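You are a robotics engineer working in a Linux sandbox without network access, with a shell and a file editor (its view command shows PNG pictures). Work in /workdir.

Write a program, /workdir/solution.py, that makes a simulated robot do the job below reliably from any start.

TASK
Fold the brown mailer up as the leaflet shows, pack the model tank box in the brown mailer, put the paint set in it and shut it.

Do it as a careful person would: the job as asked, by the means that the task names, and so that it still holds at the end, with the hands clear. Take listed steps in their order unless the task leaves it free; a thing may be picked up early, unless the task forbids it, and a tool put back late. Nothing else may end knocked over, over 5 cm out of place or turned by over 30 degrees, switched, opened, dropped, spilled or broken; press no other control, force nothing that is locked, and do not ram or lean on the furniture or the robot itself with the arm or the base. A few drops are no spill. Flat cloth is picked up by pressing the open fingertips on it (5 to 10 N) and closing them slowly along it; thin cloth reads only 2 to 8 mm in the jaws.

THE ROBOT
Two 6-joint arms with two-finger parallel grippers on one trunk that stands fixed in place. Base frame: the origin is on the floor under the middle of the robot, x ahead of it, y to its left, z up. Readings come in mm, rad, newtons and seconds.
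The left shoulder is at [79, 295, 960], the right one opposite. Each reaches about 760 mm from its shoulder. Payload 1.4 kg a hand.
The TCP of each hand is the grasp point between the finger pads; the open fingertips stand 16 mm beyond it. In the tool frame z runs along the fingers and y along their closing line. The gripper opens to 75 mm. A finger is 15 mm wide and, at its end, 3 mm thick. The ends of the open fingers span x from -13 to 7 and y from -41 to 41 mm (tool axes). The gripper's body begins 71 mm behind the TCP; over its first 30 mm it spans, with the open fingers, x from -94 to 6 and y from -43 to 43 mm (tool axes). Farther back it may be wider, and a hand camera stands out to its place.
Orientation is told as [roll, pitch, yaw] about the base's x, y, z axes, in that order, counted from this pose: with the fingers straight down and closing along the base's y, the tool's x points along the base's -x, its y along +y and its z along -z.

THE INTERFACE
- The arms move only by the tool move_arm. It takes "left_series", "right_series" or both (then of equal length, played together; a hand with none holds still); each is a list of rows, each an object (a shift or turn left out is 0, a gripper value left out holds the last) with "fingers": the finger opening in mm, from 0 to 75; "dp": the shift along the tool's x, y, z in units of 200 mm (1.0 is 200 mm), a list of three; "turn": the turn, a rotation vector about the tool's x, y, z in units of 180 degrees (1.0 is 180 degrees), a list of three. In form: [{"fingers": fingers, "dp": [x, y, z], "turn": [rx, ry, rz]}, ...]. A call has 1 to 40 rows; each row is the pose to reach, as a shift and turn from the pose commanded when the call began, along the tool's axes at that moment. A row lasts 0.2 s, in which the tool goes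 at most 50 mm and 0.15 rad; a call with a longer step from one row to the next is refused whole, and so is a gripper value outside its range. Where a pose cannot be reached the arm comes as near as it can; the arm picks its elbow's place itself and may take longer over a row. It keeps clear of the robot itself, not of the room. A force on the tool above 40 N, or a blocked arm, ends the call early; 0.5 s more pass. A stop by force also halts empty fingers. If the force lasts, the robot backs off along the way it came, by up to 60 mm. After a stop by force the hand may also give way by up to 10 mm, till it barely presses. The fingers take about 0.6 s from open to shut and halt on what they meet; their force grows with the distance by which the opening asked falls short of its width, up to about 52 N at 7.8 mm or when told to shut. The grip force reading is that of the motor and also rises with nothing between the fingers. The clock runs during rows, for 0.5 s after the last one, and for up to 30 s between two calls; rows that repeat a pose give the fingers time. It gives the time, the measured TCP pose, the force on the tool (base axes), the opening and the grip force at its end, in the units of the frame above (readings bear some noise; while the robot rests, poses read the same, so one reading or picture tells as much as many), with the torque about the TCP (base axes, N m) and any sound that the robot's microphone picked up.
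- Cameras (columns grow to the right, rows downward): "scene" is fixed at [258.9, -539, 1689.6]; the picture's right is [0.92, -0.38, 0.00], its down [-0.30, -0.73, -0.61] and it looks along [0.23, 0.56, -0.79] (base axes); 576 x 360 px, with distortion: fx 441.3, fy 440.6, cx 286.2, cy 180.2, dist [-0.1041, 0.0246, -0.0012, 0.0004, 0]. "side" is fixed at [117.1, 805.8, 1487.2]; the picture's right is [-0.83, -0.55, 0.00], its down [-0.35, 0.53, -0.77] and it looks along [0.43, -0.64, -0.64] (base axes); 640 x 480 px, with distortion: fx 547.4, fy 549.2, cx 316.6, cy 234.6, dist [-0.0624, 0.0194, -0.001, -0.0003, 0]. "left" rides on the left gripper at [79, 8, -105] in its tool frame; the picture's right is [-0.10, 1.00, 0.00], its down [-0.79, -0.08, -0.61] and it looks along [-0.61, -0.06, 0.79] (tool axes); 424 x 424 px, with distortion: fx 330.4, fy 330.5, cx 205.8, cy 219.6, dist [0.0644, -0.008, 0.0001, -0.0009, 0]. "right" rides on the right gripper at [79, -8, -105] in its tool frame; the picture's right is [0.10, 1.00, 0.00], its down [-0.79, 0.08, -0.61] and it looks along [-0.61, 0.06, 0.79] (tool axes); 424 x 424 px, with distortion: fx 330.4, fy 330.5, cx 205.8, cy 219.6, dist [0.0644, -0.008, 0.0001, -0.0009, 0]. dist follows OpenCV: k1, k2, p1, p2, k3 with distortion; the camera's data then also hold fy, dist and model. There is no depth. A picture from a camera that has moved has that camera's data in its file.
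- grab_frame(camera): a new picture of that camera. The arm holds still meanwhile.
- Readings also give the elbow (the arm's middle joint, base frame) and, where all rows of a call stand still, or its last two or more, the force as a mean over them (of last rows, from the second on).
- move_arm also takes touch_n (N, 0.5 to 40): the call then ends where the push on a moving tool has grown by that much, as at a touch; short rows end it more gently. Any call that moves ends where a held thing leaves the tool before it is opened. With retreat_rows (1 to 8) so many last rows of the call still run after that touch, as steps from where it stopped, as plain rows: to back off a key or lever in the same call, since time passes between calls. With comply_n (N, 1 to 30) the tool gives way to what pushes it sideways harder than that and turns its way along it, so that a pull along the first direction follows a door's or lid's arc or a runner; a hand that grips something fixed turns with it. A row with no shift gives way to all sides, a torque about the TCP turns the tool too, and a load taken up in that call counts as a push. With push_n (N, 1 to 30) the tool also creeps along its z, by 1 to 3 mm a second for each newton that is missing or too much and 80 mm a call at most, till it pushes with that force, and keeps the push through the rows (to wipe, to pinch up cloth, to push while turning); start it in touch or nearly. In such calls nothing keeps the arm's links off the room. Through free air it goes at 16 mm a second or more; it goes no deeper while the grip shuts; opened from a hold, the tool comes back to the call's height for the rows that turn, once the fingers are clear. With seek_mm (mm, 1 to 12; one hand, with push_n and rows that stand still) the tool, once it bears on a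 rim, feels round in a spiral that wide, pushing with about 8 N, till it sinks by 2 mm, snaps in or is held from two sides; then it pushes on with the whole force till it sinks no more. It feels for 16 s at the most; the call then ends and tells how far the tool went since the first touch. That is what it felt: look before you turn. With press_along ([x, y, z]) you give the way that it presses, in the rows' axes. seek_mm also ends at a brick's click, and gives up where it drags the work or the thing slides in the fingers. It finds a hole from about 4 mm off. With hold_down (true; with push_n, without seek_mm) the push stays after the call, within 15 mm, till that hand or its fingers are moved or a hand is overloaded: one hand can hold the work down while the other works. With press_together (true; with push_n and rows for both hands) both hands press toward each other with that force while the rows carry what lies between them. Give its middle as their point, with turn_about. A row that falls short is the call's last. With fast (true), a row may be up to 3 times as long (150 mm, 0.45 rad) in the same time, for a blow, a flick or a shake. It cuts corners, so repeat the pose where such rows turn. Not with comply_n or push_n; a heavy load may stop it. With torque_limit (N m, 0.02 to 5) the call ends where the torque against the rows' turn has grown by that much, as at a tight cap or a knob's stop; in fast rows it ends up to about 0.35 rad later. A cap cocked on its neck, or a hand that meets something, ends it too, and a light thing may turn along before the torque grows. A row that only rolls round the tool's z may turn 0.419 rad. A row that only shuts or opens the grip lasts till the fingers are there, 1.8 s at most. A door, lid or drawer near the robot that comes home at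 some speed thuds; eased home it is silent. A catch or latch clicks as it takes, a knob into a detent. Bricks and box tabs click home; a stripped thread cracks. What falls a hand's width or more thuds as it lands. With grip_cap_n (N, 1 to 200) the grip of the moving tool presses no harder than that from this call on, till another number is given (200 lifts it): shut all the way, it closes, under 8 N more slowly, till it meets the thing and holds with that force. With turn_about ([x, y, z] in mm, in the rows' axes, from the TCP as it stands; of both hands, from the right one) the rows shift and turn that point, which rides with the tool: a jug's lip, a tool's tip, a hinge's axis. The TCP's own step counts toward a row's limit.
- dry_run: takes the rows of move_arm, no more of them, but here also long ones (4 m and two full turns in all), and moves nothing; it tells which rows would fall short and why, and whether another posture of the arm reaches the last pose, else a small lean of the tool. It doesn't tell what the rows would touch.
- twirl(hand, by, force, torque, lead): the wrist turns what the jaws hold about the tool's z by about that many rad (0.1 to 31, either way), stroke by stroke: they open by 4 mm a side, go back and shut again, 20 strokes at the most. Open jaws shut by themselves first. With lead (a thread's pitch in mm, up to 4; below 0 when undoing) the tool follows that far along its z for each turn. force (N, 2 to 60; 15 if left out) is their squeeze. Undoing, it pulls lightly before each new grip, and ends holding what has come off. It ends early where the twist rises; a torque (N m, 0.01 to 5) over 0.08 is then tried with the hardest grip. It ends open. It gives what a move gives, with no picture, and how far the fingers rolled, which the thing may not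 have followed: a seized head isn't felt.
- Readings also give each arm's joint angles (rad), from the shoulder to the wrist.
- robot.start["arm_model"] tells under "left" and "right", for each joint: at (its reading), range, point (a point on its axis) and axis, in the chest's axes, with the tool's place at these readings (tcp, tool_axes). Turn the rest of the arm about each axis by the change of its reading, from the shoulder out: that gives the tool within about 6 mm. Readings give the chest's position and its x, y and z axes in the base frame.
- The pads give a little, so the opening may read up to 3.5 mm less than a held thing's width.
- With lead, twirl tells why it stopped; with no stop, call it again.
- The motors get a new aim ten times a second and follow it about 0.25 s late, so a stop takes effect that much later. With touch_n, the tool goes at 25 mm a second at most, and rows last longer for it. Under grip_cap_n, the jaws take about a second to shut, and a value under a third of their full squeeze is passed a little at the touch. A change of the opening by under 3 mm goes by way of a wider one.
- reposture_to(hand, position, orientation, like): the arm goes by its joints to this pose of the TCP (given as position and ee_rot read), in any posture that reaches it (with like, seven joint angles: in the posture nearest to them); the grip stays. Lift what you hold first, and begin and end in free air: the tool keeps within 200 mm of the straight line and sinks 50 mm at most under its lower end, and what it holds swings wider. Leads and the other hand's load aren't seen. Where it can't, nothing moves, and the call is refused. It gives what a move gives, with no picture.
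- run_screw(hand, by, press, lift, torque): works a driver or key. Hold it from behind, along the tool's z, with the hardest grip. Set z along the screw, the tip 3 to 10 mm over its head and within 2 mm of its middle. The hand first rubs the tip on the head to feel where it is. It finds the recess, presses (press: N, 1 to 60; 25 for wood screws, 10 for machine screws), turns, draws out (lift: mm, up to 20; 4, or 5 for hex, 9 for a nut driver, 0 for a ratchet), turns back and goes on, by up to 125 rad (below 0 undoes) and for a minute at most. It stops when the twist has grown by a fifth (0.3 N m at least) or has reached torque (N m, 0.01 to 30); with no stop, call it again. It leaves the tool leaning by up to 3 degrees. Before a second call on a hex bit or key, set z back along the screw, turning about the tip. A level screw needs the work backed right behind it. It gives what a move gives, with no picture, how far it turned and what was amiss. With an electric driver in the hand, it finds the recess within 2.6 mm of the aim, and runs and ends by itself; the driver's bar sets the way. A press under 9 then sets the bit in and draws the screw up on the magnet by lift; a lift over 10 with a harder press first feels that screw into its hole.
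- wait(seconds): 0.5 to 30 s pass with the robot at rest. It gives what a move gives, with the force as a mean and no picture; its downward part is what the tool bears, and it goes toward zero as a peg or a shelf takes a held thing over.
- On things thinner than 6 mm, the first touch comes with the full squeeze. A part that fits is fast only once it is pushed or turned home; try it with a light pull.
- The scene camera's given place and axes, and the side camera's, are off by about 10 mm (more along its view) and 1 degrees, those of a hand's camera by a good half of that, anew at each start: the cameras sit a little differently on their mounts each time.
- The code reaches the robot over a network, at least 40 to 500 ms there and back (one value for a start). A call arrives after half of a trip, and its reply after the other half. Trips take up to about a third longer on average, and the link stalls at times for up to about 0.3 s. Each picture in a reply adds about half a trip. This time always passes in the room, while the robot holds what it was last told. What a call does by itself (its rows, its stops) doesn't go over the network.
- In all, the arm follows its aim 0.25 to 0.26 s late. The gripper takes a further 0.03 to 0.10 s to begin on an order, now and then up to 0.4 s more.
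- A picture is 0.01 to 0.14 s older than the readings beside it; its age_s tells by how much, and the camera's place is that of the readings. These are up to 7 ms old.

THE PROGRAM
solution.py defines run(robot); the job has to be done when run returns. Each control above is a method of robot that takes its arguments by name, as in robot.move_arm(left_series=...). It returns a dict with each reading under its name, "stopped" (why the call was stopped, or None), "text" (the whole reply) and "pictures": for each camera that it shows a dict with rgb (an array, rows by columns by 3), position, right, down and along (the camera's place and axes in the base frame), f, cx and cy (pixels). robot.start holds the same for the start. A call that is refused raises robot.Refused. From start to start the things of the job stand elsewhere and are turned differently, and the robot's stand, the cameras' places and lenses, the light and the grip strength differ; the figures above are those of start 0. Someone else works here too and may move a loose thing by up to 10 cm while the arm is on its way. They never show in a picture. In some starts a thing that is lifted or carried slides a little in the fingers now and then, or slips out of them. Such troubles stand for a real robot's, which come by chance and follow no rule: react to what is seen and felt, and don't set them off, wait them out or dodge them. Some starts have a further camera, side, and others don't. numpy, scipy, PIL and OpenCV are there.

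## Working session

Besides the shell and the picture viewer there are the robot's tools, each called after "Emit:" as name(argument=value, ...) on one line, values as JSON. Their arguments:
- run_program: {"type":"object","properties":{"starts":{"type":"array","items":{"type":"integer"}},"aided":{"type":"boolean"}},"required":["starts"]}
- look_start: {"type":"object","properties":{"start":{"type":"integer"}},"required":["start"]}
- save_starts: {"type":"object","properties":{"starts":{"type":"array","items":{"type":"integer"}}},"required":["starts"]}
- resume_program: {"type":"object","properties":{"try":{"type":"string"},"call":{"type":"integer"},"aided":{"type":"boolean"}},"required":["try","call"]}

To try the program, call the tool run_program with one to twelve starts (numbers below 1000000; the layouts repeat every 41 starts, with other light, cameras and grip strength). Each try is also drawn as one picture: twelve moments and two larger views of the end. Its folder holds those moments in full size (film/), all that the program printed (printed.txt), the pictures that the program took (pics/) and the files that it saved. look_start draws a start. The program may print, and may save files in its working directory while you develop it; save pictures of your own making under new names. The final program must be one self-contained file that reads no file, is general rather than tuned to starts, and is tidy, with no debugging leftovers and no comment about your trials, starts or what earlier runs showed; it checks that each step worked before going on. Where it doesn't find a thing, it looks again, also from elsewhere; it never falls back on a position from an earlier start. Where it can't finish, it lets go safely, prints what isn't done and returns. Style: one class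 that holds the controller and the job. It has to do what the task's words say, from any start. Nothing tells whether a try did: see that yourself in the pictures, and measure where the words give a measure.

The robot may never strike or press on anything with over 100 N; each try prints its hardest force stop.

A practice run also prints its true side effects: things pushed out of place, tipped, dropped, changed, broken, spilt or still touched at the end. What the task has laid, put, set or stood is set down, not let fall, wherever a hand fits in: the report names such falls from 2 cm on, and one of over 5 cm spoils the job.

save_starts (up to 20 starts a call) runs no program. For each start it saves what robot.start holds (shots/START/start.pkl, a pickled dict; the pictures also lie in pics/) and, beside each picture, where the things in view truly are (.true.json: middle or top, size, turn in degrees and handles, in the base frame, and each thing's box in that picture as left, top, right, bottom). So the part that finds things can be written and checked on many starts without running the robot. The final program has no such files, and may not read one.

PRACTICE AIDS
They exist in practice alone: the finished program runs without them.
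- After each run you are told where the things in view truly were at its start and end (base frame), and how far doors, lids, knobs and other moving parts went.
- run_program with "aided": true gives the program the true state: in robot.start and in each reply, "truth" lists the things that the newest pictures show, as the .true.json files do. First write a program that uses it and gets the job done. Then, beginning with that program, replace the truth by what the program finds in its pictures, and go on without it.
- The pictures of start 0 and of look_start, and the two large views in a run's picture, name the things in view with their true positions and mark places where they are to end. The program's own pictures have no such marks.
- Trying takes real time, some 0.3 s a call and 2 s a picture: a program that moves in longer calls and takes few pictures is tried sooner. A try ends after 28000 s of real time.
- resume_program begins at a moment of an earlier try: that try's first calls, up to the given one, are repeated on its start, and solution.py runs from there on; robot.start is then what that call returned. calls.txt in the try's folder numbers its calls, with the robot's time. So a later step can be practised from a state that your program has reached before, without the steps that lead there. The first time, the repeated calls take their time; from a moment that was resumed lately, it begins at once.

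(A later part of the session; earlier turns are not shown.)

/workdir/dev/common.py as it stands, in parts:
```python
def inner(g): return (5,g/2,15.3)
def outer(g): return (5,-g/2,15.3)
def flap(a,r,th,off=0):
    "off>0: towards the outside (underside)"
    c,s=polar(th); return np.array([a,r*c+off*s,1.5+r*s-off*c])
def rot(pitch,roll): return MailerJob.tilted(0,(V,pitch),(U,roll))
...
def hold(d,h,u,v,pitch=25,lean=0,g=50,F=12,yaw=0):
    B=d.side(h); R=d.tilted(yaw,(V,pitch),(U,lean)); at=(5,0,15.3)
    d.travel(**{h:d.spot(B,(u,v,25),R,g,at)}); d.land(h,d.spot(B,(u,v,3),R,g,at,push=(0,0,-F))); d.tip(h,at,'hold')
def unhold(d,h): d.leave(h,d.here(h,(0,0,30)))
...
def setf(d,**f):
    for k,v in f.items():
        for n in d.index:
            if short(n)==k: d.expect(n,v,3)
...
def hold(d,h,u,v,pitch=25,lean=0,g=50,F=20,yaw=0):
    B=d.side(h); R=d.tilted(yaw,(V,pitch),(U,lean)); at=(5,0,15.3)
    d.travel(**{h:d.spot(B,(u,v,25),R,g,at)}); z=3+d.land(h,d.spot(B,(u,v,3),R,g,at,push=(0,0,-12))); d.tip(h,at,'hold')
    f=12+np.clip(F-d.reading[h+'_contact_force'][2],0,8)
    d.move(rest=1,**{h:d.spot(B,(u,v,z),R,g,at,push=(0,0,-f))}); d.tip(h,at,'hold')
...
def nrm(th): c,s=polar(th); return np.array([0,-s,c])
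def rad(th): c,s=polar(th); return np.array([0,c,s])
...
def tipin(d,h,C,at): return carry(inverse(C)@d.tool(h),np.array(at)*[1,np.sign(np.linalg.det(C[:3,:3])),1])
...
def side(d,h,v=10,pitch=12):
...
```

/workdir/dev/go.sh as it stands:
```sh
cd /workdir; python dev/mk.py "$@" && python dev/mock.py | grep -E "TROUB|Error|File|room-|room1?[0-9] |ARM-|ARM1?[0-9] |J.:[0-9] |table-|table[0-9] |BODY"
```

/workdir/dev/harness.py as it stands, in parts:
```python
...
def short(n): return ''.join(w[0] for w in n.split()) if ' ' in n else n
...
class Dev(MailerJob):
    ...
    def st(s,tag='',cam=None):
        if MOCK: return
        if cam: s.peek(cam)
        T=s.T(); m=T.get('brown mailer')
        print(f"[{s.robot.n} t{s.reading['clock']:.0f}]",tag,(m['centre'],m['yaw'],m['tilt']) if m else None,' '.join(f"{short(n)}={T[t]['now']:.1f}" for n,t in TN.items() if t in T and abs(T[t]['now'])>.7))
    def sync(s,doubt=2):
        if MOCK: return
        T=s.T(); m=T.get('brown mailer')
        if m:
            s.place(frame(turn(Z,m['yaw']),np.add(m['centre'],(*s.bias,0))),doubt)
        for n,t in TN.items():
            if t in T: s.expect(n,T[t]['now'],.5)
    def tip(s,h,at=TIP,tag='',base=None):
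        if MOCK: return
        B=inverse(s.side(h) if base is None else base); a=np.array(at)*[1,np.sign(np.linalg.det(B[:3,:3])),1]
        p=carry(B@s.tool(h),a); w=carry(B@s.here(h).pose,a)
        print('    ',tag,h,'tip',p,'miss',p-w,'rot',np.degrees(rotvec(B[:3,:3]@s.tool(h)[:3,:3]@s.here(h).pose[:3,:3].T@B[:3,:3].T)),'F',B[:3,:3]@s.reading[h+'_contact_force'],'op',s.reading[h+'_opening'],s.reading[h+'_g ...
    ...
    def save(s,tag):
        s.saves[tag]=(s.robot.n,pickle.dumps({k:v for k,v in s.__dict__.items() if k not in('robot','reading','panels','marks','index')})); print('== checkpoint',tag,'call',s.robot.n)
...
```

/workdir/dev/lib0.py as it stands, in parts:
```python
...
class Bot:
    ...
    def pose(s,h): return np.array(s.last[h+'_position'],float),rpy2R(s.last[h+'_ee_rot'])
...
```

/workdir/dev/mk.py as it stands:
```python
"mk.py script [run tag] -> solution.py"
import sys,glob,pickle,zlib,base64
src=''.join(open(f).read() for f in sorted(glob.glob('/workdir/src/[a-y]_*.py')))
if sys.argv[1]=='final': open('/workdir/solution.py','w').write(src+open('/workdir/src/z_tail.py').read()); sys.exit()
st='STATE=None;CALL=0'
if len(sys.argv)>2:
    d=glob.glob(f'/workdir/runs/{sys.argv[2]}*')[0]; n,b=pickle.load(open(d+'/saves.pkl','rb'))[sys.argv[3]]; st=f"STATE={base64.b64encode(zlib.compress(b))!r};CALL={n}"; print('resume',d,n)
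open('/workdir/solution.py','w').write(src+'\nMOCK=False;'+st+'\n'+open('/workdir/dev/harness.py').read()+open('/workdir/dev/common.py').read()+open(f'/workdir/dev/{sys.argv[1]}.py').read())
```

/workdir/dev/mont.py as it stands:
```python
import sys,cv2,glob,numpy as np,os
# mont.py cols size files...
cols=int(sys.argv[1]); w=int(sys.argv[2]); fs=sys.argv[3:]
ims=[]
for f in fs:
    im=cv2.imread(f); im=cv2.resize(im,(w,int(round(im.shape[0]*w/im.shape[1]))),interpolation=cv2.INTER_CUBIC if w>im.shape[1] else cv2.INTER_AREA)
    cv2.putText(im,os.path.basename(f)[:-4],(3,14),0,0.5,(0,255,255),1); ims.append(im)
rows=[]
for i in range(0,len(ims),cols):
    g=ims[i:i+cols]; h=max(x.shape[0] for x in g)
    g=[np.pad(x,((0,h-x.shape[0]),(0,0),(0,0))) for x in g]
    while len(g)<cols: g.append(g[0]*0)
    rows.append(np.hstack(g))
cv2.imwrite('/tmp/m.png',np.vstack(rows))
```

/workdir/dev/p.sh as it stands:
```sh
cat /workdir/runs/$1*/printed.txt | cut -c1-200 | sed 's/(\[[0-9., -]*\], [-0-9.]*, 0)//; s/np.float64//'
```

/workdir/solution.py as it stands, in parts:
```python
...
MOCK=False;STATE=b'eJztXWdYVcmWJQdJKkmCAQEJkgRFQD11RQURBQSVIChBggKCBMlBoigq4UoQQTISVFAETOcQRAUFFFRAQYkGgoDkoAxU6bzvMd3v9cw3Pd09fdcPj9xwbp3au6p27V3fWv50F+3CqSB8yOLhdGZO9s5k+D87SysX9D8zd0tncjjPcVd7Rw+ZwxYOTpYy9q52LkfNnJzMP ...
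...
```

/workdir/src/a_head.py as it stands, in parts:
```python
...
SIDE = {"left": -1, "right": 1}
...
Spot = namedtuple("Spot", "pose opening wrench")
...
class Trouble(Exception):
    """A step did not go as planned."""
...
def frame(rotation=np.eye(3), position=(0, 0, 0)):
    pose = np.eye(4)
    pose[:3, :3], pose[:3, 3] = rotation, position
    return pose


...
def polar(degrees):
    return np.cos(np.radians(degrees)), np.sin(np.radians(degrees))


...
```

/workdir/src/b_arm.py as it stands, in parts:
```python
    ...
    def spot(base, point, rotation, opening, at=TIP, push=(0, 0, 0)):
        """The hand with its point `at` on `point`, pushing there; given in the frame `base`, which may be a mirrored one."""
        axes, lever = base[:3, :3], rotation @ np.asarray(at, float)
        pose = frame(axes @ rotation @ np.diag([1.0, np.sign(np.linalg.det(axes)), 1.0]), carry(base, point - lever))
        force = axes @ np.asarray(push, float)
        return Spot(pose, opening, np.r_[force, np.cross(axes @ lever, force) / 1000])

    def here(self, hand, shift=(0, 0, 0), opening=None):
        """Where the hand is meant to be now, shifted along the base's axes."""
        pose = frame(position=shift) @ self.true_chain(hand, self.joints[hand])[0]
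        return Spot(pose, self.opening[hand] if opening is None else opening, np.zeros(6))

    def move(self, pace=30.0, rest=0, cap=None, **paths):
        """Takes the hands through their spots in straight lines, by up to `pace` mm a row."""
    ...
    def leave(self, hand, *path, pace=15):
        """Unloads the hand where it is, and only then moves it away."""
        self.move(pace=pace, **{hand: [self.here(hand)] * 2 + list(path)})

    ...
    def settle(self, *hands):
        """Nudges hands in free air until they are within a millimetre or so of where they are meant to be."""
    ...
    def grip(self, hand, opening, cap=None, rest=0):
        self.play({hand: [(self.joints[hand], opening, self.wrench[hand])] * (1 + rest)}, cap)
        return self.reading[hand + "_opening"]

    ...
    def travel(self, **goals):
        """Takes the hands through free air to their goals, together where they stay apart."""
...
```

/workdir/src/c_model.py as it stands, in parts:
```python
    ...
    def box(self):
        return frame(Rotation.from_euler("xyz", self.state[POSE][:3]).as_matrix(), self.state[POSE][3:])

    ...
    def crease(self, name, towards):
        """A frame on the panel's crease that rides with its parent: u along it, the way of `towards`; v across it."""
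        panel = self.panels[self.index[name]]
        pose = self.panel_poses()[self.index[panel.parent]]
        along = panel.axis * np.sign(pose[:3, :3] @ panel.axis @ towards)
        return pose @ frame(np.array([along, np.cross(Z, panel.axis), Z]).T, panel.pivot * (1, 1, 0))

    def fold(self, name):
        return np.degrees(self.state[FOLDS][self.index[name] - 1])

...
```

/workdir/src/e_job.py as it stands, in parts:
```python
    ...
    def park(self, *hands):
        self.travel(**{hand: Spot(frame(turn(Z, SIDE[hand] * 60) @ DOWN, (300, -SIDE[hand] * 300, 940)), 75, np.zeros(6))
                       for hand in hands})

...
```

Emit:
resume_program(try="040_start6", call=203, aided=true)

```text
start 6: the program ran to its end; ended at 348 s after 60 calls; force stops 0; side effects: mailer is still touched; picture: runs/046_start6/film.png
truly, at the start (base frame, mm): brown mailer middle [359.0, -21.0, 751.0], turned -83.0 degrees; model tank box middle [369.0, 354.0, 760.0], turned -59.0 degrees; brown mailer inside top [363.0, -20.0, 753.0], turned -83.0 degrees; paint set middle [631.0, -86.0, 758.0], turned -169.0 degrees; brown mailer left wall top middle [342.0, 131.0, 751.0], turned to -0.0 degrees (shut 90.0, open 0.0); brown mailer right front ear middle [292.0, -137.0, 751.0], turned to -0.0 degrees (shut 90.0, open 0.0); brown mailer left inner wall middle [338.0, 164.0, 751.0], turned to -0.0 degrees (shut 90.0, open 0.0); brown mailer left outer wall middle [346.0, 97.0, 751.0], turned to 0.0 degrees (shut 90.0, open 0.0); brown mailer right outer wall middle [373.0, -139.0, 751.0], turned to 0.0 degrees (shut 90.0, open 0.0); brown mailer left front ear middle [267.0, 77.0, 751.0], turned to -0.0 degrees (shut 90.0, open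 0.0); brown mailer front wall middle [278.0, -30.0, 751.0], turned to 0.0 degrees (shut 90.0, open 0.0); brown mailer right wall top middle [377.0, -173.0, 751.0], turned to -0.0 degrees (shut 90.0, open 0.0); brown mailer right inner wall middle [381.0, -206.0, 751.0], turned to -0.0 degrees (shut 90.0, open 0.0); brown mailer left back ear middle [427.0, 95.0, 751.0], turned to 0.0 degrees (shut 90.0, open 0.0); brown mailer right back ear middle [452.0, -119.0, 751.0], turned to 0.0 degrees (shut 90.0, open 0.0); brown mailer back wall middle [441.0, -12.0, 751.0], turned to -0.0 degrees (shut 90.0, open 0.0)
truly, at the end (base frame, mm): brown mailer middle [411.0, -12.0, 751.0], turned -101.0 degrees; model tank box middle [369.0, 354.0, 760.0], turned -59.0 degrees; brown mailer inside top [415.0, -13.0, 753.0], turned -101.0 degrees; paint set middle [664.0, -145.0, 758.0], turned -153.0 degrees; brown mailer right outer wall middle [389.0, -129.0, 752.0], turned to 0.5 degrees (shut 90.0, open 0.0); brown mailer right back ear middle [470.0, -133.0, 752.0], turned to 1.3 degrees (shut 90.0, open 0.0); brown mailer left front ear middle [387.0, 75.0, 786.0], turned to 99.1 degrees (shut 90.0, open 0.0); brown mailer back wall middle [491.0, -27.0, 752.0], turned to 0.0 degrees (shut 90.0, open 0.0); brown mailer right wall top middle [382.0, -162.0, 752.0], turned to -0.6 degrees (shut 90.0, open 0.0); brown mailer right front ear middle [331.0, -106.0, 779.0], turned to -1.3 degrees (shut 90.0, open 0.0); brown mailer front wall middle [351.0, -1.0, 780.0], turned to 71.8 degrees (shut 90.0, open 0.0); brown mailer left outer wall middle [433.0, 105.0, 751.0], turned to -0.0 degrees (shut 90.0, open 0.0); brown mailer left wall top middle [439.0, 138.0, 752.0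], turned to 0.3 degrees (shut 90.0, open 0.0); brown mailer right inner wall middle [376.0, -194.0, 758.0], turned to 12.3 degrees (shut 90.0, open 0.0); brown mailer left inner wall middle [445.0, 170.0, 755.0], turned to 5.5 degrees (shut 90.0, open 0.0); brown mailer right lid wing middle [552.0, -139.0, 756.0], turned to 10.9 degrees (shut 90.0, open 0.0)
truly, parts that move: brown mailer left wall top turns from 90 (shut) to 0 (open) degrees: -0 at the start, -0 to 0.5 on the way, 0.3 at the end; brown mailer right front ear turns from 90 (shut) to 0 (open) degrees: -0 at the start, -1.4 to -0 on the way, -1.3 at the end; brown mailer left inner wall turns from 90 (shut) to 0 (open) degrees: -0 at the start, -0 to 5.5 on the way, 5.5 at the end; brown mailer left outer wall turns from 90 (shut) to 0 (open) degrees: 0 at the start, 0 to 0.1 on the way, -0 at the end; brown mailer right outer wall turns from 90 (shut) to 0 (open) degrees: 0 at the start, 0 to 0.6 on the way, 0.5 at the end; brown mailer left front ear turns from 90 (shut) to 0 (open) degrees: -0 at the start, -0 to 172 on the way, 99.1 at the end; brown mailer front wall turns from 90 (shut) to 0 (open) degrees: 0 at the start, 0 to 129.1 on the way, 71.8 at the end; brown mailer right wall top turns from 90 (shut) to 0 (open) degrees: -0 at the start, -0.7 to -0 on the way, -0.6 at the end
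left tip [100.8 -19.1  28.8] miss [ 0.9 -0.9 -1.2] rot [ 0.  -0.3 -0.1] F [ 2.3 -1.9 -0.3] op 0.2 24.1
[239 t323]  ([411.0, -12.0, 751.0], -101.0, 0) front=79.0 lfe=80.9 li=5.4 rfe=-1.3 rbe=1.4 ri=12.2
     ear 100 left tip [ 82.2 -21.8  30.7] miss [-0.1 -3.9 -2.4] rot [-0.7 -0.1 -0. ] F [ 1.9  4.6 -1.6] op 0.2 24.2
[242 t325]  ([411.0, -12.0, 751.0], -101.0, 0) front=75.2 lfe=110.0 li=5.4 rfe=-1.3 rbe=1.4 ri=12.2
[244 t328] free ([411.0, -12.0, 751.0], -101.0, 0) front=75.2 lfe=55.7 li=5.4 rfe=-1.3 rbe=1.4 ri=12.2
     phi70 left tip [104.7  10.9  20.1] miss [ 3.   2.5 -1.9] rot [ 0.6 -0.4  0.3] F [2.3 3.3 1.1] op 40.2 0.0
[250 t334]  ([411.0, -12.0, 751.0], -101.0, 0) front=75.1 lfe=77.9 li=5.4 rfe=-1.3 rbe=1.4 ri=12.2 rw=10.9
     phi95 left tip [89.9  7.  19.6] miss [ 5.4 -1.4 -2.5] rot [ 0.3 -0.8  0.5] F [2.  1.  1.8] op 42.0 0.1
[252 t336]  ([411.0, -12.0, 751.0], -101.0, 0) front=72.8 lfe=104.6 li=5.4 rfe=-1.3 rbe=1.3 ri=12.2
     phi115 left tip [76.3  5.3 20.2] miss [ 5.3 -3.1 -1.8] rot [-0.3 -0.9  0.6] F [2.  2.8 0.8] op 39.1 0.5
[254 t337]  ([411.0, -12.0, 751.0], -101.0, 0) front=69.8 lfe=123.8 li=5.4 rfe=-1.3 rbe=1.3 ri=12.2
     phi125 left tip [69.9  3.6 20.5] miss [ 4.8 -4.8 -1.5] rot [-0.4 -0.5  0.7] F [ 1.5 -1.3  0.5] op 33.1 0.9
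[256 t338]  ([411.0, -12.0, 751.0], -101.0, 0) front=71.1 lfe=134.2 li=5.4 rfe=-1.3 rbe=1.3 ri=12.2
     cap5 left tip [63.2  5.5 19.1] miss [ 3.2 -2.9 -3. ] rot [-0.5 -0.5  0.6] F [-0.3  1.2  1.5] op 18.5 0.1
[257 t340]  ([411.0, -12.0, 751.0], -101.0, 0) front=71.7 lfe=158.6 li=5.4 rfe=-1.3 rbe=1.3 ri=12.2 rw=10.9
     cap12 left tip [62.2  7.3 18.9] miss [ 2.2 -1.1 -3.1] rot [-0.  -0.3  0.5] F [-0.3  0.1  0.6] op 7.0 34.8
[258 t341]  ([411.0, -12.0, 751.0], -101.0, 0) front=75.7 lfe=172.0 li=5.4 rfe=-1.3 rbe=1.3 ri=12.2 rw=10.9
     cap25 left tip [62.9  7.  19.4] miss [ 2.9 -1.5 -2.6] rot [-0.  -0.3  0.6] F [ 0.4 -1.3  0.8] op 7.0 35.2
[259 t343]  ([411.0, -12.0, 751.0], -101.0, 0) front=75.7 lfe=172.0 li=5.4 rfe=-1.3 rbe=1.3 ri=12.3 rw=10.9
     cap200 left tip [62.7  6.5 19.6] miss [ 2.7 -1.9 -2.4] rot [-0.1 -0.3  0.6] F [-1.  -1.3 -0.2] op 7.0 35.0
[260 t344]  ([411.0, -12.0, 751.0], -101.0, 0) front=75.7 lfe=172.0 li=5.5 rfe=-1.3 rbe=1.3 ri=12.3 rw=10.9
[261 t344]  ([411.0, -12.0, 751.0], -101.0, 0) front=75.7 lfe=172.0 li=5.5 rfe=-1.3 rbe=1.3 ri=12.3 rw=10.9
[263 t348] free ([411.0, -12.0, 751.0], -101.0, 0) front=71.8 lfe=99.1 li=5.5 rfe=-1.3 rbe=1.3 ri=12.3 rw=10.9
== checkpoint o2 call 263
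real s 122
```

```bash
cd /workdir; sh dev/p.sh 046 | sed 's/li=5.*//' | head -40
```

```text
resync left [ 0.8 -1.   0.3]
resync right [ 1.5  1.2 -1.6]
[206 t287]   front=75.4 
     hold right tip [59.2 24.7  2.5] miss [ 1.2 -1.3 -1.3] rot [ 0.2 -0.3  0.3] F [-0.2  3.5  8.9] op 40.7 0.6
     before left tip [35.4 19.8 47.9] miss [-0.6  1.4 -0.4] rot [ 0.3 -0.  -0.1] F [0.5 1.6 1. ] op 45.0 0.1
     90 left tip [36.4  3.7 49.8] miss [ 0.4  2.2 -1.7] rot [ 0.2 -0.1 -0.3] F [ 0.4  3.5 -0.5] op 45.2 0.4
[215 t299]   front=88.9 rfe=-0.9 ri=12.2 rw=10.9
     105 left tip [ 37.1 -11.1  48.5] miss [ 1.1  0.3 -1.6] rot [ 0.3 -0.1 -0.1] F [1.1 3.7 0.6] op 45.1 1.5
[217 t300]   front=106.3 rfe=-0.9 ri=12.2 rw=10.9
     118 left tip [ 36.8 -21.8  44.5] miss [ 0.8  0.3 -1.9] rot [ 0.2 -0.3 -0.4] F [1.6 6.  1. ] op 45.1 1.3
[219 t302]   front=120.0 rfe=-0.9 ri=12.2 rw=10.9
     126 left tip [ 37.  -28.7  41.1] miss [ 1.  -0.6 -1.8] rot [ 0.2 -0.1 -0.1] F [1.5 6.1 2.4] op 45.1 1.0
[221 t303]   front=129.1 rfe=-0.9 ri=12.2 rw=10.9
     F5 left tip [ 42.2 -19.4  29.7] miss [  6.2  10.2 -12.1] rot [ 2.5 -1.4 -0.2] F [-0.1  2.   3.7] op 44.8 1.1
[222 t304]   front=128.8 rfe=-1.4 ri=12.2 rw=10.9
     F10 left tip [49.5 -4.2 14.4] miss [ 13.5  27.3 -25.9] rot [ 6.2 -2.8 -0.3] F [-0.3  3.3  6.3] op 45.2 1.0
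[223 t305]   front=116.5 rfe=-1.3 ri=12.2 rw=10.9
     F15 left tip [66.   9.9  2.5] miss [ 30.   39.5 -39.4] rot [ 7.7 -6.4  0.4] F [0.  0.6 4.9] op 44.6 0.3
[224 t306]   front=75.8 
     F20 left tip [66.9 11.4  1.3] miss [ 30.9  41.  -40.5] rot [ 8.  -6.6  0.4] F [-1.   0.4 10.8] op 45.0 0.0
[225 t307]   front=75.8 
     F24 left tip [67.3 12.   0.2] miss [ 31.2  41.6 -41.6] rot [ 8.1 -6.7  0.4] F [-1.4 -0.5 14.2] op 45.1 0.0
[226 t308]   front=75.8 
[227 t308]   front=75.8 
[229 t312] free  front=75.5 rfe=-1.3 rbe=1.4 ri=12.2 rw=10.9
== checkpoint o1 call 229
     ear 35 left tip [123.8 -38.1  21.5] miss [ 2.6 -4.  -3. ] rot [-0.9 -0.6 -0.3] F [ 0.3 -5.9  0.7] op 0.2 24.7
[236 t320]   front=95.0 lfe=23.9 
     ear 75 left tip [100.8 -19.1  28.8] miss [ 0.9 -0.9 -1.2] rot [ 0.  -0.3 -0.1] F [ 2.3 -1.9 -0.3] op 0.2 24.1
[239 t323]   front=79.0 lfe=80.9 
     ear 100 left tip [ 82.2 -21.8  30.7] miss [-0.1 -3.9 -2.4] rot [-0.7 -0.1 -0. ] F [ 1.9  4.6 -1.6] op 0.2 24.2
[242 t325]   front=75.2 lfe=110.0 
[244 t328] free  front=75.2 lfe=55.7 
     phi70 left tip [104.7  10.9  20.1] miss [ 3.   2.5 -1.9] rot [ 0.6 -0.4  0.3] F [2.3 3.3 1.1] op 40.2 0.0
[250 t334]   front=75.1 lfe=77.9 
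     phi95 left tip [89.9  7.  19.6] miss [ 5.4 -1.4 -2.5] rot [ 0.3 -0.8  0.5] F [2.  1.  1.8] op 42.0 0.1
[252 t336]   front=72.8 lfe=104.6 
     phi115 left tip [76.3  5.3 20.2] miss [ 5.3 -3.1 -1.8] rot [-0.3 -0.9  0.6] F [2.  2.8 0.8] op 39.1 0.5
[254 t337]   front=69.8 lfe=123.8 
     phi125 left tip [69.9  3.6 20.5] miss [ 4.8 -4.8 -1.5] rot [-0.4 -0.5  0.7] F [ 1.5 -1.3  0.5] op 33.1 0.9
```

View /workdir/runs/046_start6/film.png

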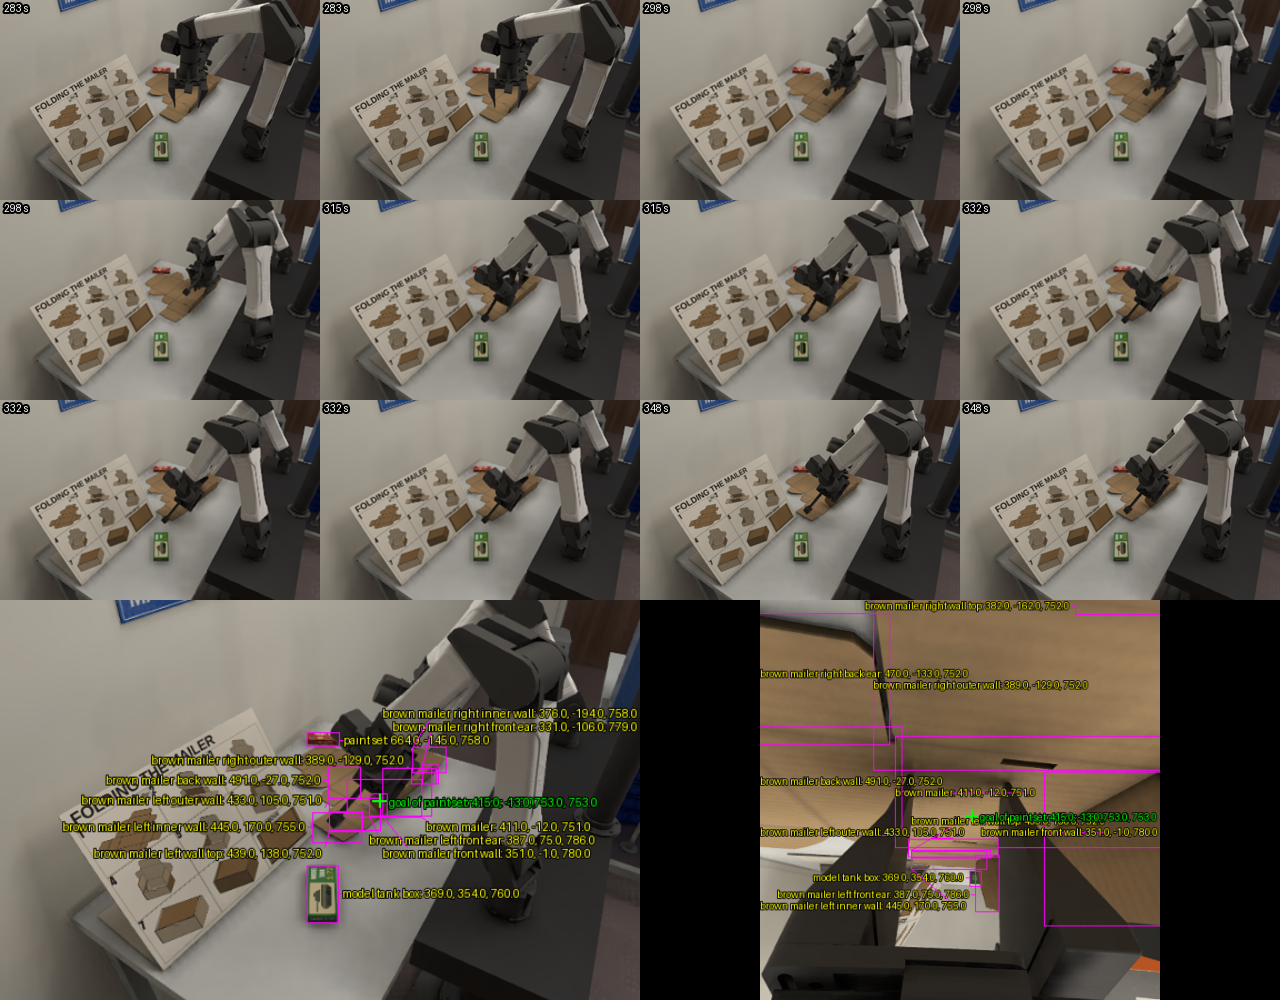

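```bash
cd /workdir
cat >> dev/common.py <<'E'
def front_over(d,h,end=157,a=36,r=50,log=True):
    C=d.crease('front',-SIDE[h]*Y); R=rot(25,-12); g=45; at=outer(g); w=d.fold('front')
    P=lambda th,off=1.5:flap(a,r,th,off)
    d.travel(**{h:d.spot(C,P(w,9)+[0,0,30],R,g,at)}); d.move(pace=10,**{h:d.spot(C,P(w,6),R,g,at)}); d.settle(h)
    for ths in ((90,105,118),(130,140),(149,),(end,)):
        d.move(pace=10,**{h:[d.spot(C,P(th),R,g,at,.075*(th-max(w,.575*th))*nrm(th)) for th in ths]}); d.tip(h,at,f'{ths[-1]}',C); d.st('')
    d.move(pace=10,**{h:[d.spot(C,P(th),R,g,at,max(0,.075*(th-95))*nrm(th)) for th in (145,130,115,100,85)]+[d.spot(C,P(82)+[0,0,35],R,g,at)]}); d.st('free',h)
def wing_grab(d,A,pitch=20):
    name=A+' wing'
    C=d.crease(name,-X); a=-12; g=45; R=rot(pitch,-50)
    S=lambda v,z,g=g,o=None,f=0:d.spot(C,(a,v,z),R,g if o is None else o,outer(g),(0,-f,0))
    d.travel(**{A:S(63,28)}); d.move(pace=10,**{A:S(60,5)}); d.settle(A); d.tip(A,outer(g),'before',C)
    d.move(pace=6,**{A:[S(44,5),S(40,10,f=.5),S(30,16,f=1),S(26,22,f=1)]}); d.tip(A,outer(g),'',C); d.st('',A)
    d.move(pace=8,cap=14,**{A:[S(24,24,20),S(24,24,3,0)]}); g=d.grip(A,0); d.tip(A,outer(3),'firm',C); d.st('f',A)
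    if g<0.5: raise Trouble('empty')
def wing_at(d,A,b,l,phi,pitch,shear=0,axial=0,e=33,o=0):
    name=A+' wing'; setf(d,back=b,lid=l,**{short(name):phi})
    s=d.spot(d.crease(name,-X-Z),flap(-12,e,phi,1.5),rot(pitch,phi-90),o,outer(3))
    f=d.box()[:3,:3]@(shear*nrm(b)-axial*rad(b))
    return s._replace(wrench=np.r_[f,0,0,0])
E
cat > dev/s12.py <<'E'
def script(d):
    A,B='right','left'; d.st('',B); d.sync()
    if MOCK: setf(d,front=75,ri=12,rw=11)
    hold(d,A,58,33,pitch=35,g=24,F=10)
    front_over(d,B); d.sync()
    if MOCK: setf(d,front=90)
    unhold(d,A); d.park(A); d.st('',B); d.sync(); d.save('o1')
    hold(d,B,50,3,pitch=30,g=50,F=11)
    wing_grab(d,A); d.save('g')
    d.move(pace=15,**{A:[wing_at(d,A,b,min(b/4,4),42-b*.2,20-.65*b,min(1,b/20)*1.0,0) for b in (10,20,30,40,50,60)]}); d.st('up','side'); d.tip(A)
    d.move(pace=15,**{A:[wing_at(d,A,b,0,42-b*.2,20-.65*b,1.0,ax) for b,ax in ((70,2),(80,4))]}); d.st('up'); d.tip(A)
    d.grip(A,0,cap=200)
    unhold(d,B); d.park(B); d.st('alone','side')
    for b,l,sh,ax in ((95,-10,1.8,5),(110,-25,2.6,5),(125,-40,3,4),(140,-55,3.3,3),(155,-70,3.6,2)):
        d.move(pace=10,**{A:wing_at(d,A,b,l,26,-32,sh,ax)}); d.st(f'{b} {l}','side' if b in(125,155) else None); d.tip(A)
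    d.move(pace=10,**{A:[wing_at(d,A,b,l,26,p,sh,ax) for b,l,p,sh,ax in ((135,-58,-32,2.5,2),(115,-50,-30,1.2,2),(100,-44,-28,.5,2),(90,-40,-25,0,0))]}); d.st('back','side'); d.tip(A)
    d.grip(A,30); d.move(**{A:Spot(d.here(A).pose@frame(position=(0,0,-45)),30,np.zeros(6))}); d.st('free','side'); d.park(A); d.sync(); d.save('z')
E
sh dev/go.sh s12 040 f3; python dev/mock.py | tail -22
```

```text
resume /workdir/runs/040_start6 203
leave:211 l n6 J5:57    fing tuck:-14,base:-1,lid:3 | BODY tuck:-14,lid:3,lw:6
land:206 l n3 J7:58    fing base:-1 
wing_grab:861 r n14 J5:24    fing  
wing_grab:861 r n3 J6:44    fing  
wing_grab:862 r n9 J6:44    fing rw:-4 
wing_grab:863 r n4 J6:45    fing  
wing_grab:863 r n1 J6:45    fing  
== checkpoint g call 203
script:879 r n12 J6:37    fing rw:-2 
script:880 r n4 J6:40    fing rw:-2 
script:881 r n1 J6:46    fing rw:-2 
leave:211 l n6 J5:57    fing tuck:-14,base:-1,lid:3 | BODY tuck:-14,lid:3,lw:6
script:882 l n9 J5:22    fing lfe:5,front:5 
script:884 r n3 J4:45    fing rw:-2 
script:884 r n2 J4:41    fing rw:-2 
script:884 r n2 J4:37    fing rw:-2 
script:884 r n2 J4:34    fing rw:-3 
script:884 r n2 J4:31    fing rw:-4 
script:885 r n12 J6:34    fing rw:-2 
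script:886 r n1 J6:34    fing  
script:886 r n2 J6:32    fing  
script:886 r n9 J5:19    fing  
== checkpoint z call 203
```

```bash
cd /workdir; sed -i 's/hold(d,B,50,3,pitch=30,g=50,F=11)/hold(d,B,58,-2,pitch=36,g=50,F=11)/; s/((70,2),(80,4))/((68,2),(75,4))/; s/for b,l,sh,ax in ((95/for b,l,sh,ax in ((85,-3,1.4,5),(95/' dev/s12.py; sh dev/go.sh s12 040 f3
```

```text
resume /workdir/runs/040_start6 203
leave:211 l n5 J6:54    fing base:-1,lfe:5 | BODY lid:12
```

Emit:
resume_program(try="040_start6", call=203, aided=true)

```text
start 6: the program ran to its end; ended at 354 s after 52 calls; force stops 0; side effects: none; picture: runs/047_start6/film.png
truly, at the start (base frame, mm): brown mailer middle [359.0, -21.0, 751.0], turned -83.0 degrees; model tank box middle [369.0, 354.0, 760.0], turned -59.0 degrees; brown mailer inside top [363.0, -20.0, 753.0], turned -83.0 degrees; paint set middle [631.0, -86.0, 758.0], turned -169.0 degrees; brown mailer left wall top middle [342.0, 131.0, 751.0], turned to -0.0 degrees (shut 90.0, open 0.0); brown mailer right front ear middle [292.0, -137.0, 751.0], turned to -0.0 degrees (shut 90.0, open 0.0); brown mailer left inner wall middle [338.0, 164.0, 751.0], turned to -0.0 degrees (shut 90.0, open 0.0); brown mailer left outer wall middle [346.0, 97.0, 751.0], turned to 0.0 degrees (shut 90.0, open 0.0); brown mailer right outer wall middle [373.0, -139.0, 751.0], turned to 0.0 degrees (shut 90.0, open 0.0); brown mailer left front ear middle [267.0, 77.0, 751.0], turned to -0.0 degrees (shut 90.0, open 0.0); brown mailer front wall middle [278.0, -30.0, 751.0], turned to 0.0 degrees (shut 90.0, open 0.0); brown mailer right wall top middle [377.0, -173.0, 751.0], turned to -0.0 degrees (shut 90.0,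 open 0.0); brown mailer right inner wall middle [381.0, -206.0, 751.0], turned to -0.0 degrees (shut 90.0, open 0.0); brown mailer left back ear middle [427.0, 95.0, 751.0], turned to 0.0 degrees (shut 90.0, open 0.0); brown mailer right back ear middle [452.0, -119.0, 751.0], turned to 0.0 degrees (shut 90.0, open 0.0); brown mailer back wall middle [441.0, -12.0, 751.0], turned to -0.0 degrees (shut 90.0, open 0.0)
truly, at the end (base frame, mm): brown mailer middle [389.0, 17.0, 779.0], turned -113.0 degrees; model tank box middle [369.0, 354.0, 760.0], turned -59.0 degrees; brown mailer inside top [393.0, 15.0, 778.0], turned -113.0 degrees; paint set middle [661.0, -132.0, 758.0], turned -156.0 degrees; brown mailer left front ear middle [400.0, 129.0, 834.0], turned to -6.0 degrees (shut 90.0, open 0.0); brown mailer right inner wall middle [319.0, -155.0, 784.0], turned to 12.3 degrees (shut 90.0, open 0.0); brown mailer right wall top middle [329.0, -124.0, 779.0], turned to -0.6 degrees (shut 90.0, open 0.0); brown mailer left inner wall middle [464.0, 187.0, 783.0], turned to 5.5 degrees (shut 90.0, open 0.0); brown mailer left wall top middle [450.0, 157.0, 780.0], turned to 0.4 degrees (shut 90.0, open 0.0); brown mailer right front ear middle [315.0, -68.0, 834.0], turned to -6.0 degrees (shut 90.0, open 0.0); brown mailer left outer wall middle [436.0, 126.0, 780.0], turned to 0.4 degrees (shut 90.0, open 0.0); brown mailer right outer wall middle [343.0, -93.0, 779.0], turned to -0.0 degrees (shut 90.0, open 0.0); brown mailer front wall middle [360.0, 29.0, 834.0], turned to 80.9 degrees (shut 90.0, open 0.0); brown mailer right back ear middle [414.0, -111.0, 752.0], turned to 0.3 degrees (shut 90.0, open 0.0); brown mailer right lid wing middle [491.0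, -134.0, 766.0], turned to 17.0 degrees (shut 90.0, open 0.0); mailer leaflet middle [587.0, 417.0, 883.0], turned -94.0 degrees
truly, parts that move: brown mailer left wall top turns from 90 (shut) to 0 (open) degrees: -0 at the start, -0 to 0.5 on the way, 0.4 at the end; brown mailer right front ear turns from 90 (shut) to 0 (open) degrees: -0 at the start, -18.5 to -0 on the way, -6 at the end; brown mailer left inner wall turns from 90 (shut) to 0 (open) degrees: -0 at the start, -0 to 5.5 on the way, 5.5 at the end; brown mailer left outer wall turns from 90 (shut) to 0 (open) degrees: 0 at the start, 0 to 2.7 on the way, 0.4 at the end; brown mailer right outer wall turns from 90 (shut) to 0 (open) degrees: 0 at the start, -0.1 to 0.3 on the way, -0 at the end; brown mailer left front ear turns from 90 (shut) to 0 (open) degrees: -0 at the start, -18.5 to 0.1 on the way, -6 at the end; brown mailer front wall turns from 90 (shut) to 0 (open) degrees: 0 at the start, 0 to 143.7 on the way, 80.9 at the end; brown mailer right wall top turns from 90 (shut) to 0 (open) degrees: -0 at the start, -0.7 to -0 on the way, -0.6 at the end
3.6 0.5 2.2] op 13.2 0.6
[234 t328] f ([405.0, -12.0, 751.0], -97.0, 0) front=81.5 back=1.6 lfe=-6.0 li=5.4 lw=11.3 rw=26.7
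== checkpoint g call 234
[236 t331] up ([403.0, -13.0, 755.0], -98.0, 3) front=81.4 back=52.2 lid=8.3 lfe=-6.0 lo=2.7 li=5.4 lw=11.3 rw=29.9
      right tip [105.   96.  116.2] miss [ 0.8 -0.1 -2.7] rot [-0.4  0.  -0.7] F [-0.9  6.4 -2.8] op 2.3 14.9
[237 t333] up ([400.0, -12.0, 752.0], -99.0, 0) front=81.4 back=63.7 lid=9.0 lfe=-6.0 lo=1.0 li=5.4 lw=11.3 rw=28.9
      right tip [113.3  67.  113.2] miss [  9.   -3.5 -12.4] rot [-1.7 -1.5 -1.6] F [ 1.3  3.8 -1. ] op 3.1 15.4
[241 t338] alone ([389.0, -5.0, 752.0], -100.0, 0) front=81.3 back=61.1 lid=10.3 li=5.4 lw=11.3 rfe=-6.0 ri=12.3 rw=26.1
[242 t340] 85 -3 ([368.0, 2.0, 754.0], -100.0, 2) front=81.3 back=61.3 lid=13.8 li=5.4 lw=11.3 rfe=-6.0 ri=12.3 rw=23.2
      right tip [105.3  34.6 115.2] miss [  1.  -17.9 -12. ] rot [-5.2  0.6  0. ] F [-1.5  4.5  2.2] op 2.1 52.2
[243 t341] 95 -10 ([365.0, 3.0, 754.0], -101.0, 1) front=81.3 back=64.5 lid=14.1 li=5.4 lw=11.3 rfe=-6.0 ri=12.3 rw=22.9
      right tip [105.8  24.3 115.9] miss [  1.5 -14.3 -10.9] rot [-4.8  0.5 -0.3] F [0.  3.  0.3] op 2.1 51.5
[244 t342] 110 -25 ([362.0, 5.0, 753.0], -102.0, 1) front=81.1 back=65.9 lid=14.3 li=5.4 lw=11.3 rfe=-6.0 ri=12.3 rw=22.2
      right tip [105.6  15.5 116.1] miss [ 1.3 -7.5 -7.3] rot [-3.1  0.8 -0.6] F [0.4 3.7 3. ] op 2.1 51.9
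[246 t343] 125 -40 ([357.0, 10.0, 753.0], -103.0, 1) front=81.1 back=67.1 lid=15.0 li=5.5 lw=11.3 rfe=-6.0 ri=12.3 rw=21.5
      right tip [103.4   6.6 114.1] miss [-0.9 -2.3 -1.9] rot [-1.3  1.2 -0.6] F [-0.9  3.   3.6] op 2.1 52.1
[247 t344] 140 -55 ([356.0, 13.0, 752.0], -103.0, 0) front=81.0 back=67.4 lid=16.3 li=5.5 lw=11.3 rfe=-6.0 ri=12.3 rw=21.7
      right tip [101.3   3.  111.8] miss [-3.   5.8  6.5] rot [ 0.4  1.9 -0.6] F [0.4 1.6 3.8] op 2.1 52.1
[249 t345] 155 -70 ([356.0, 13.0, 752.0], -103.0, 0) front=81.0 back=58.2 lid=29.2 li=5.5 lw=11.3 rfe=-6.0 ri=12.3 rw=22.7
      right tip [101.5   6.  106. ] miss [-2.8 17.3 14.2] rot [ 3.7  1.9 -1.3] F [0.4 2.  7.9] op 2.1 51.7
[251 t348] back ([392.0, 16.0, 765.0], -109.0, 7) front=80.9 back=35.3 lid=10.2 lfe=-6.0 lw=11.3 rfe=-6.0 ri=12.3 rw=15.2
      right tip [105.9  80.7 117.2] miss [ 1.1 -1.7 -2.9] rot [-0.2 -0.5  0. ] F [-0.8 -7.1 -0.7] op 2.1 52.2
[254 t351] free ([387.0, 18.0, 774.0], -113.0, 26) front=80.9 back=31.9 lid=9.5 lfe=-6.0 li=5.5 rfe=-6.0 ri=12.3 rw=17.0
== checkpoint z call 255
real s 131
```

```bash
cd /workdir; sh dev/p.sh 047 | sed 's/li=5.[45]//; s/ri=12..//' | head -24; python dev/mont.py 3 1500 $(ls runs/047*/pics/*side.png | head -6)
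```

```text
resync left [ 0.8 -1.5  0.5]
resync right [ 1.5  1.3 -1.4]
[206 t287]   front=75.4  rfe=-0.9 
     hold right tip [59.  32.1  3.1] miss [ 1.  -0.8 -0.5] rot [ 0.4 -0.   0.2] F [ 1.8 -1.1  8.3] op 24.0 0.3
     118 left tip [ 38.2 -22.4  44.4] miss [ 2.2 -0.3 -1.9] rot [-0.  -0.2 -0.1] F [2.4 6.8 0.8] op 44.9 1.2
[214 t300]   front=121.3 rfe=-0.9  rw=10.9
     140 left tip [ 38.6 -32.6  34.8] miss [2.5 4.8 0. ] rot [ 0.9  0.  -0.1] F [1.9 7.5 4.6] op 45.1 1.4
[215 t301]   front=137.3 lfe=-4.6 rfe=-4.6  rw=10.9
     149 left tip [ 38.3 -34.7  32.4] miss [2.3 7.4 3.9] rot [ 1.9 -0.2  0.1] F [2.6 9.  8.1] op 45.1 1.2
[216 t302]   front=140.7 lfe=-11.2 rfe=-11.2  rw=10.9
     157 left tip [ 38.4 -36.3  30.6] miss [2.4 9.1 8.2] rot [ 2.6 -0.2  0.2] F [ 3.3  8.9 10.9] op 45.1 1.6
[217 t303]   front=143.7 lfe=-18.5 rfe=-18.5  rw=10.9
[219 t306] free  front=81.5 lfe=-6.0 rfe=-6.0  rw=10.9
[222 t311]   front=81.5 lfe=-6.0  rfe=-6.0
== checkpoint o1 call 222
     hold left tip [60.1 -4.9  2.8] miss [ 2.1 -2.9 -2. ] rot [-0.3 -0.5  0. ] F [-0.9  1.7  9.4] op 50.1 0.2
     before right tip [-12.1  59.8   4.6] miss [-0.2 -0.2 -0.4] rot [-0.1  0.2 -0. ] F [ 2.8  0.  -0.3] op 44.9 0.1
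      right tip [-9.9 30.1 15.5] miss [ 2.   4.1 -6.5] rot [ 0.8 -0.5 -0.4] F [-0.3  1.5 -1.7] op 44.8 0.9
[231 t325]   front=81.5 lfe=-6.0  lw=11.3 rw=27.0
     firm right tip [-9.9 27.1 18.1] miss [ 2.1  3.1 -5.9] rot [ 0.9 -0.2 -0.4] F [3.6 0.5 2.2] op 13.2 0.6
[234 t328] f  front=81.5 back=1.6 lfe=-6.0  lw=11.3 rw=26.7
== checkpoint g call 234
[236 t331] up ([403.0, -13.0, 755.0], -98.0, 3) front=81.4 back=52.2 lid=8.3 lfe=-6.0 lo=2.7  lw=11.3 rw=29.9
      right tip [105.   96.  116.2] miss [ 0.8 -0.1 -2.7] rot [-0.4  0.  -0.7] F [-0.9  6.4 -2.8] op 2.3 14.9
```

View /tmp/m.png

```text
read_image /tmp/m.png failed: ret.returncode=1, ret.stderr=b'convert: the picture is 4500x2250 pixels; each side may be at most 4096\n'
```

```bash
cd /workdir
cat >> dev/common.py <<'E'
def ear2(d,h,which,r=20,pitch=45,lean=8,last=14):
    C=d.crease(which,-SIDE[h]*Y); w=d.fold(which); e=40
    def S(phi,dn=0,da=0,r=r,g=None,f=0):
        c,s=polar(phi); n=e*s-(5 if c>0 else 1.5)*c+dn; g=g or (44 if phi<=90 else n+4)
        F=f*(c*nrm(w)-s*U)
        return d.spot(C,flap(85+e*c+4*s+da,r,w,-n),rot(pitch,w-90-lean*max(0,c)),g,inner(g),F)
    d.travel(**{h:S(0,-14,12,r+30)}); d.move(pace=12,**{h:S(0,-14)}); d.settle(h)
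    for ph in ((0,15,30),(50,70),(90,110,125)):
        d.move(pace=10,**{h:[S(p,f=1.2*min(1,p/20)) for p in ph]}); d.st(f'ear {ph[-1]}'); d.tip(h)
    O=lambda a,g,r=r:d.spot(C,flap(a,r,w,3),rot(pitch,w-90),g,outer(g))
    d.move(pace=10,rest=3,**{h:[O(62,28),O(58,last)]}); d.st('pinched'); d.tip(h)
    d.move(pace=15,**{h:[O(58,50),O(58,60,r+15),O(80,60,r+60)]}); d.st('free',h)
E
cat > dev/s13.py <<'E'
def script(d):
    A,B='right','left'; h=A; d.st('',B); d.sync()
    if MOCK: setf(d,front=81,ri=12,rw=11)
    hold(d,B,55,12,pitch=35,g=50,F=9)
    ear2(d,A,'front'); d.sync()
    if MOCK: setf(d,rfe=94)
    d.save('e1')
    C,S,at=side(d,A)
    p=np.array([-12,-9,30.])
    d.move(pace=10,cap=12,rest=4,**{h:S(p,90,9,o=0)}); d.tip(h,at(9),'pinch',C); d.st('',h); d.save('p1')
    for f in (5,10,15):
        d.move(pace=10,rest=1,**{h:S(p,90,9,(0,0,-f),o=0)}); d.tip(h,at(9),f'push {f}',C); d.st('',h)
        if not MOCK and tipin(d,h,C,at(9))[2]<12: break
    p=tipin(d,h,C,at(9)) if not MOCK else p
    d.move(pace=10,rest=1,**{h:S(p,90,9,o=0)}); d.st('eased',h)
    d.grip(h,25,rest=2); d.st('open',h); d.leave(h,d.here(h,(0,0,70))); d.st('up',h); d.save('p2')
E
sh dev/go.sh s13 047 o1; python dev/mock.py | grep ear2
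```

```text
resume /workdir/runs/047_start6 222
ear2:876 r n18 J5:10 room7   fing  
ear2:876 r n3 J4:11 room-12  bodytable19 fing  
ear2:878 r n6 J4:13 room-6  bodytable21 fing rfe:-4 
ear2:876 r n18 J5:10 room7   fing  
ear2:876 r n3 J4:11 room-12  bodytable19 fing  
ear2:878 r n6 J4:13 room-6  bodytable21 fing rfe:-4 
ear2:878 r n4 J4:23 room31   fing rfe:4 
ear2:878 r n5 J4:33    fing rfe:-1,front:2 
ear2:880 r n5 J4:35    fing rfe:1,front:2 
ear2:881 r n8 J4:37    fing rfe:1,front:2 
```

```bash
cd /workdir; sed -i 's/g=g or (44 if phi<=90 else n+4)/g=g or (max(10,min(46,n+16)) if phi<=90 else n+4)/; s/def ear2(d,h,which,r=20,pitch=45,lean=8/def ear2(d,h,which,r=20,pitch=45,lean=2/' dev/common.py; sh dev/go.sh s13 047 o1
```

```text
resume /workdir/runs/047_start6 222
ear2:876 r n3 J4:20 room18  bodytable25 fing  
```

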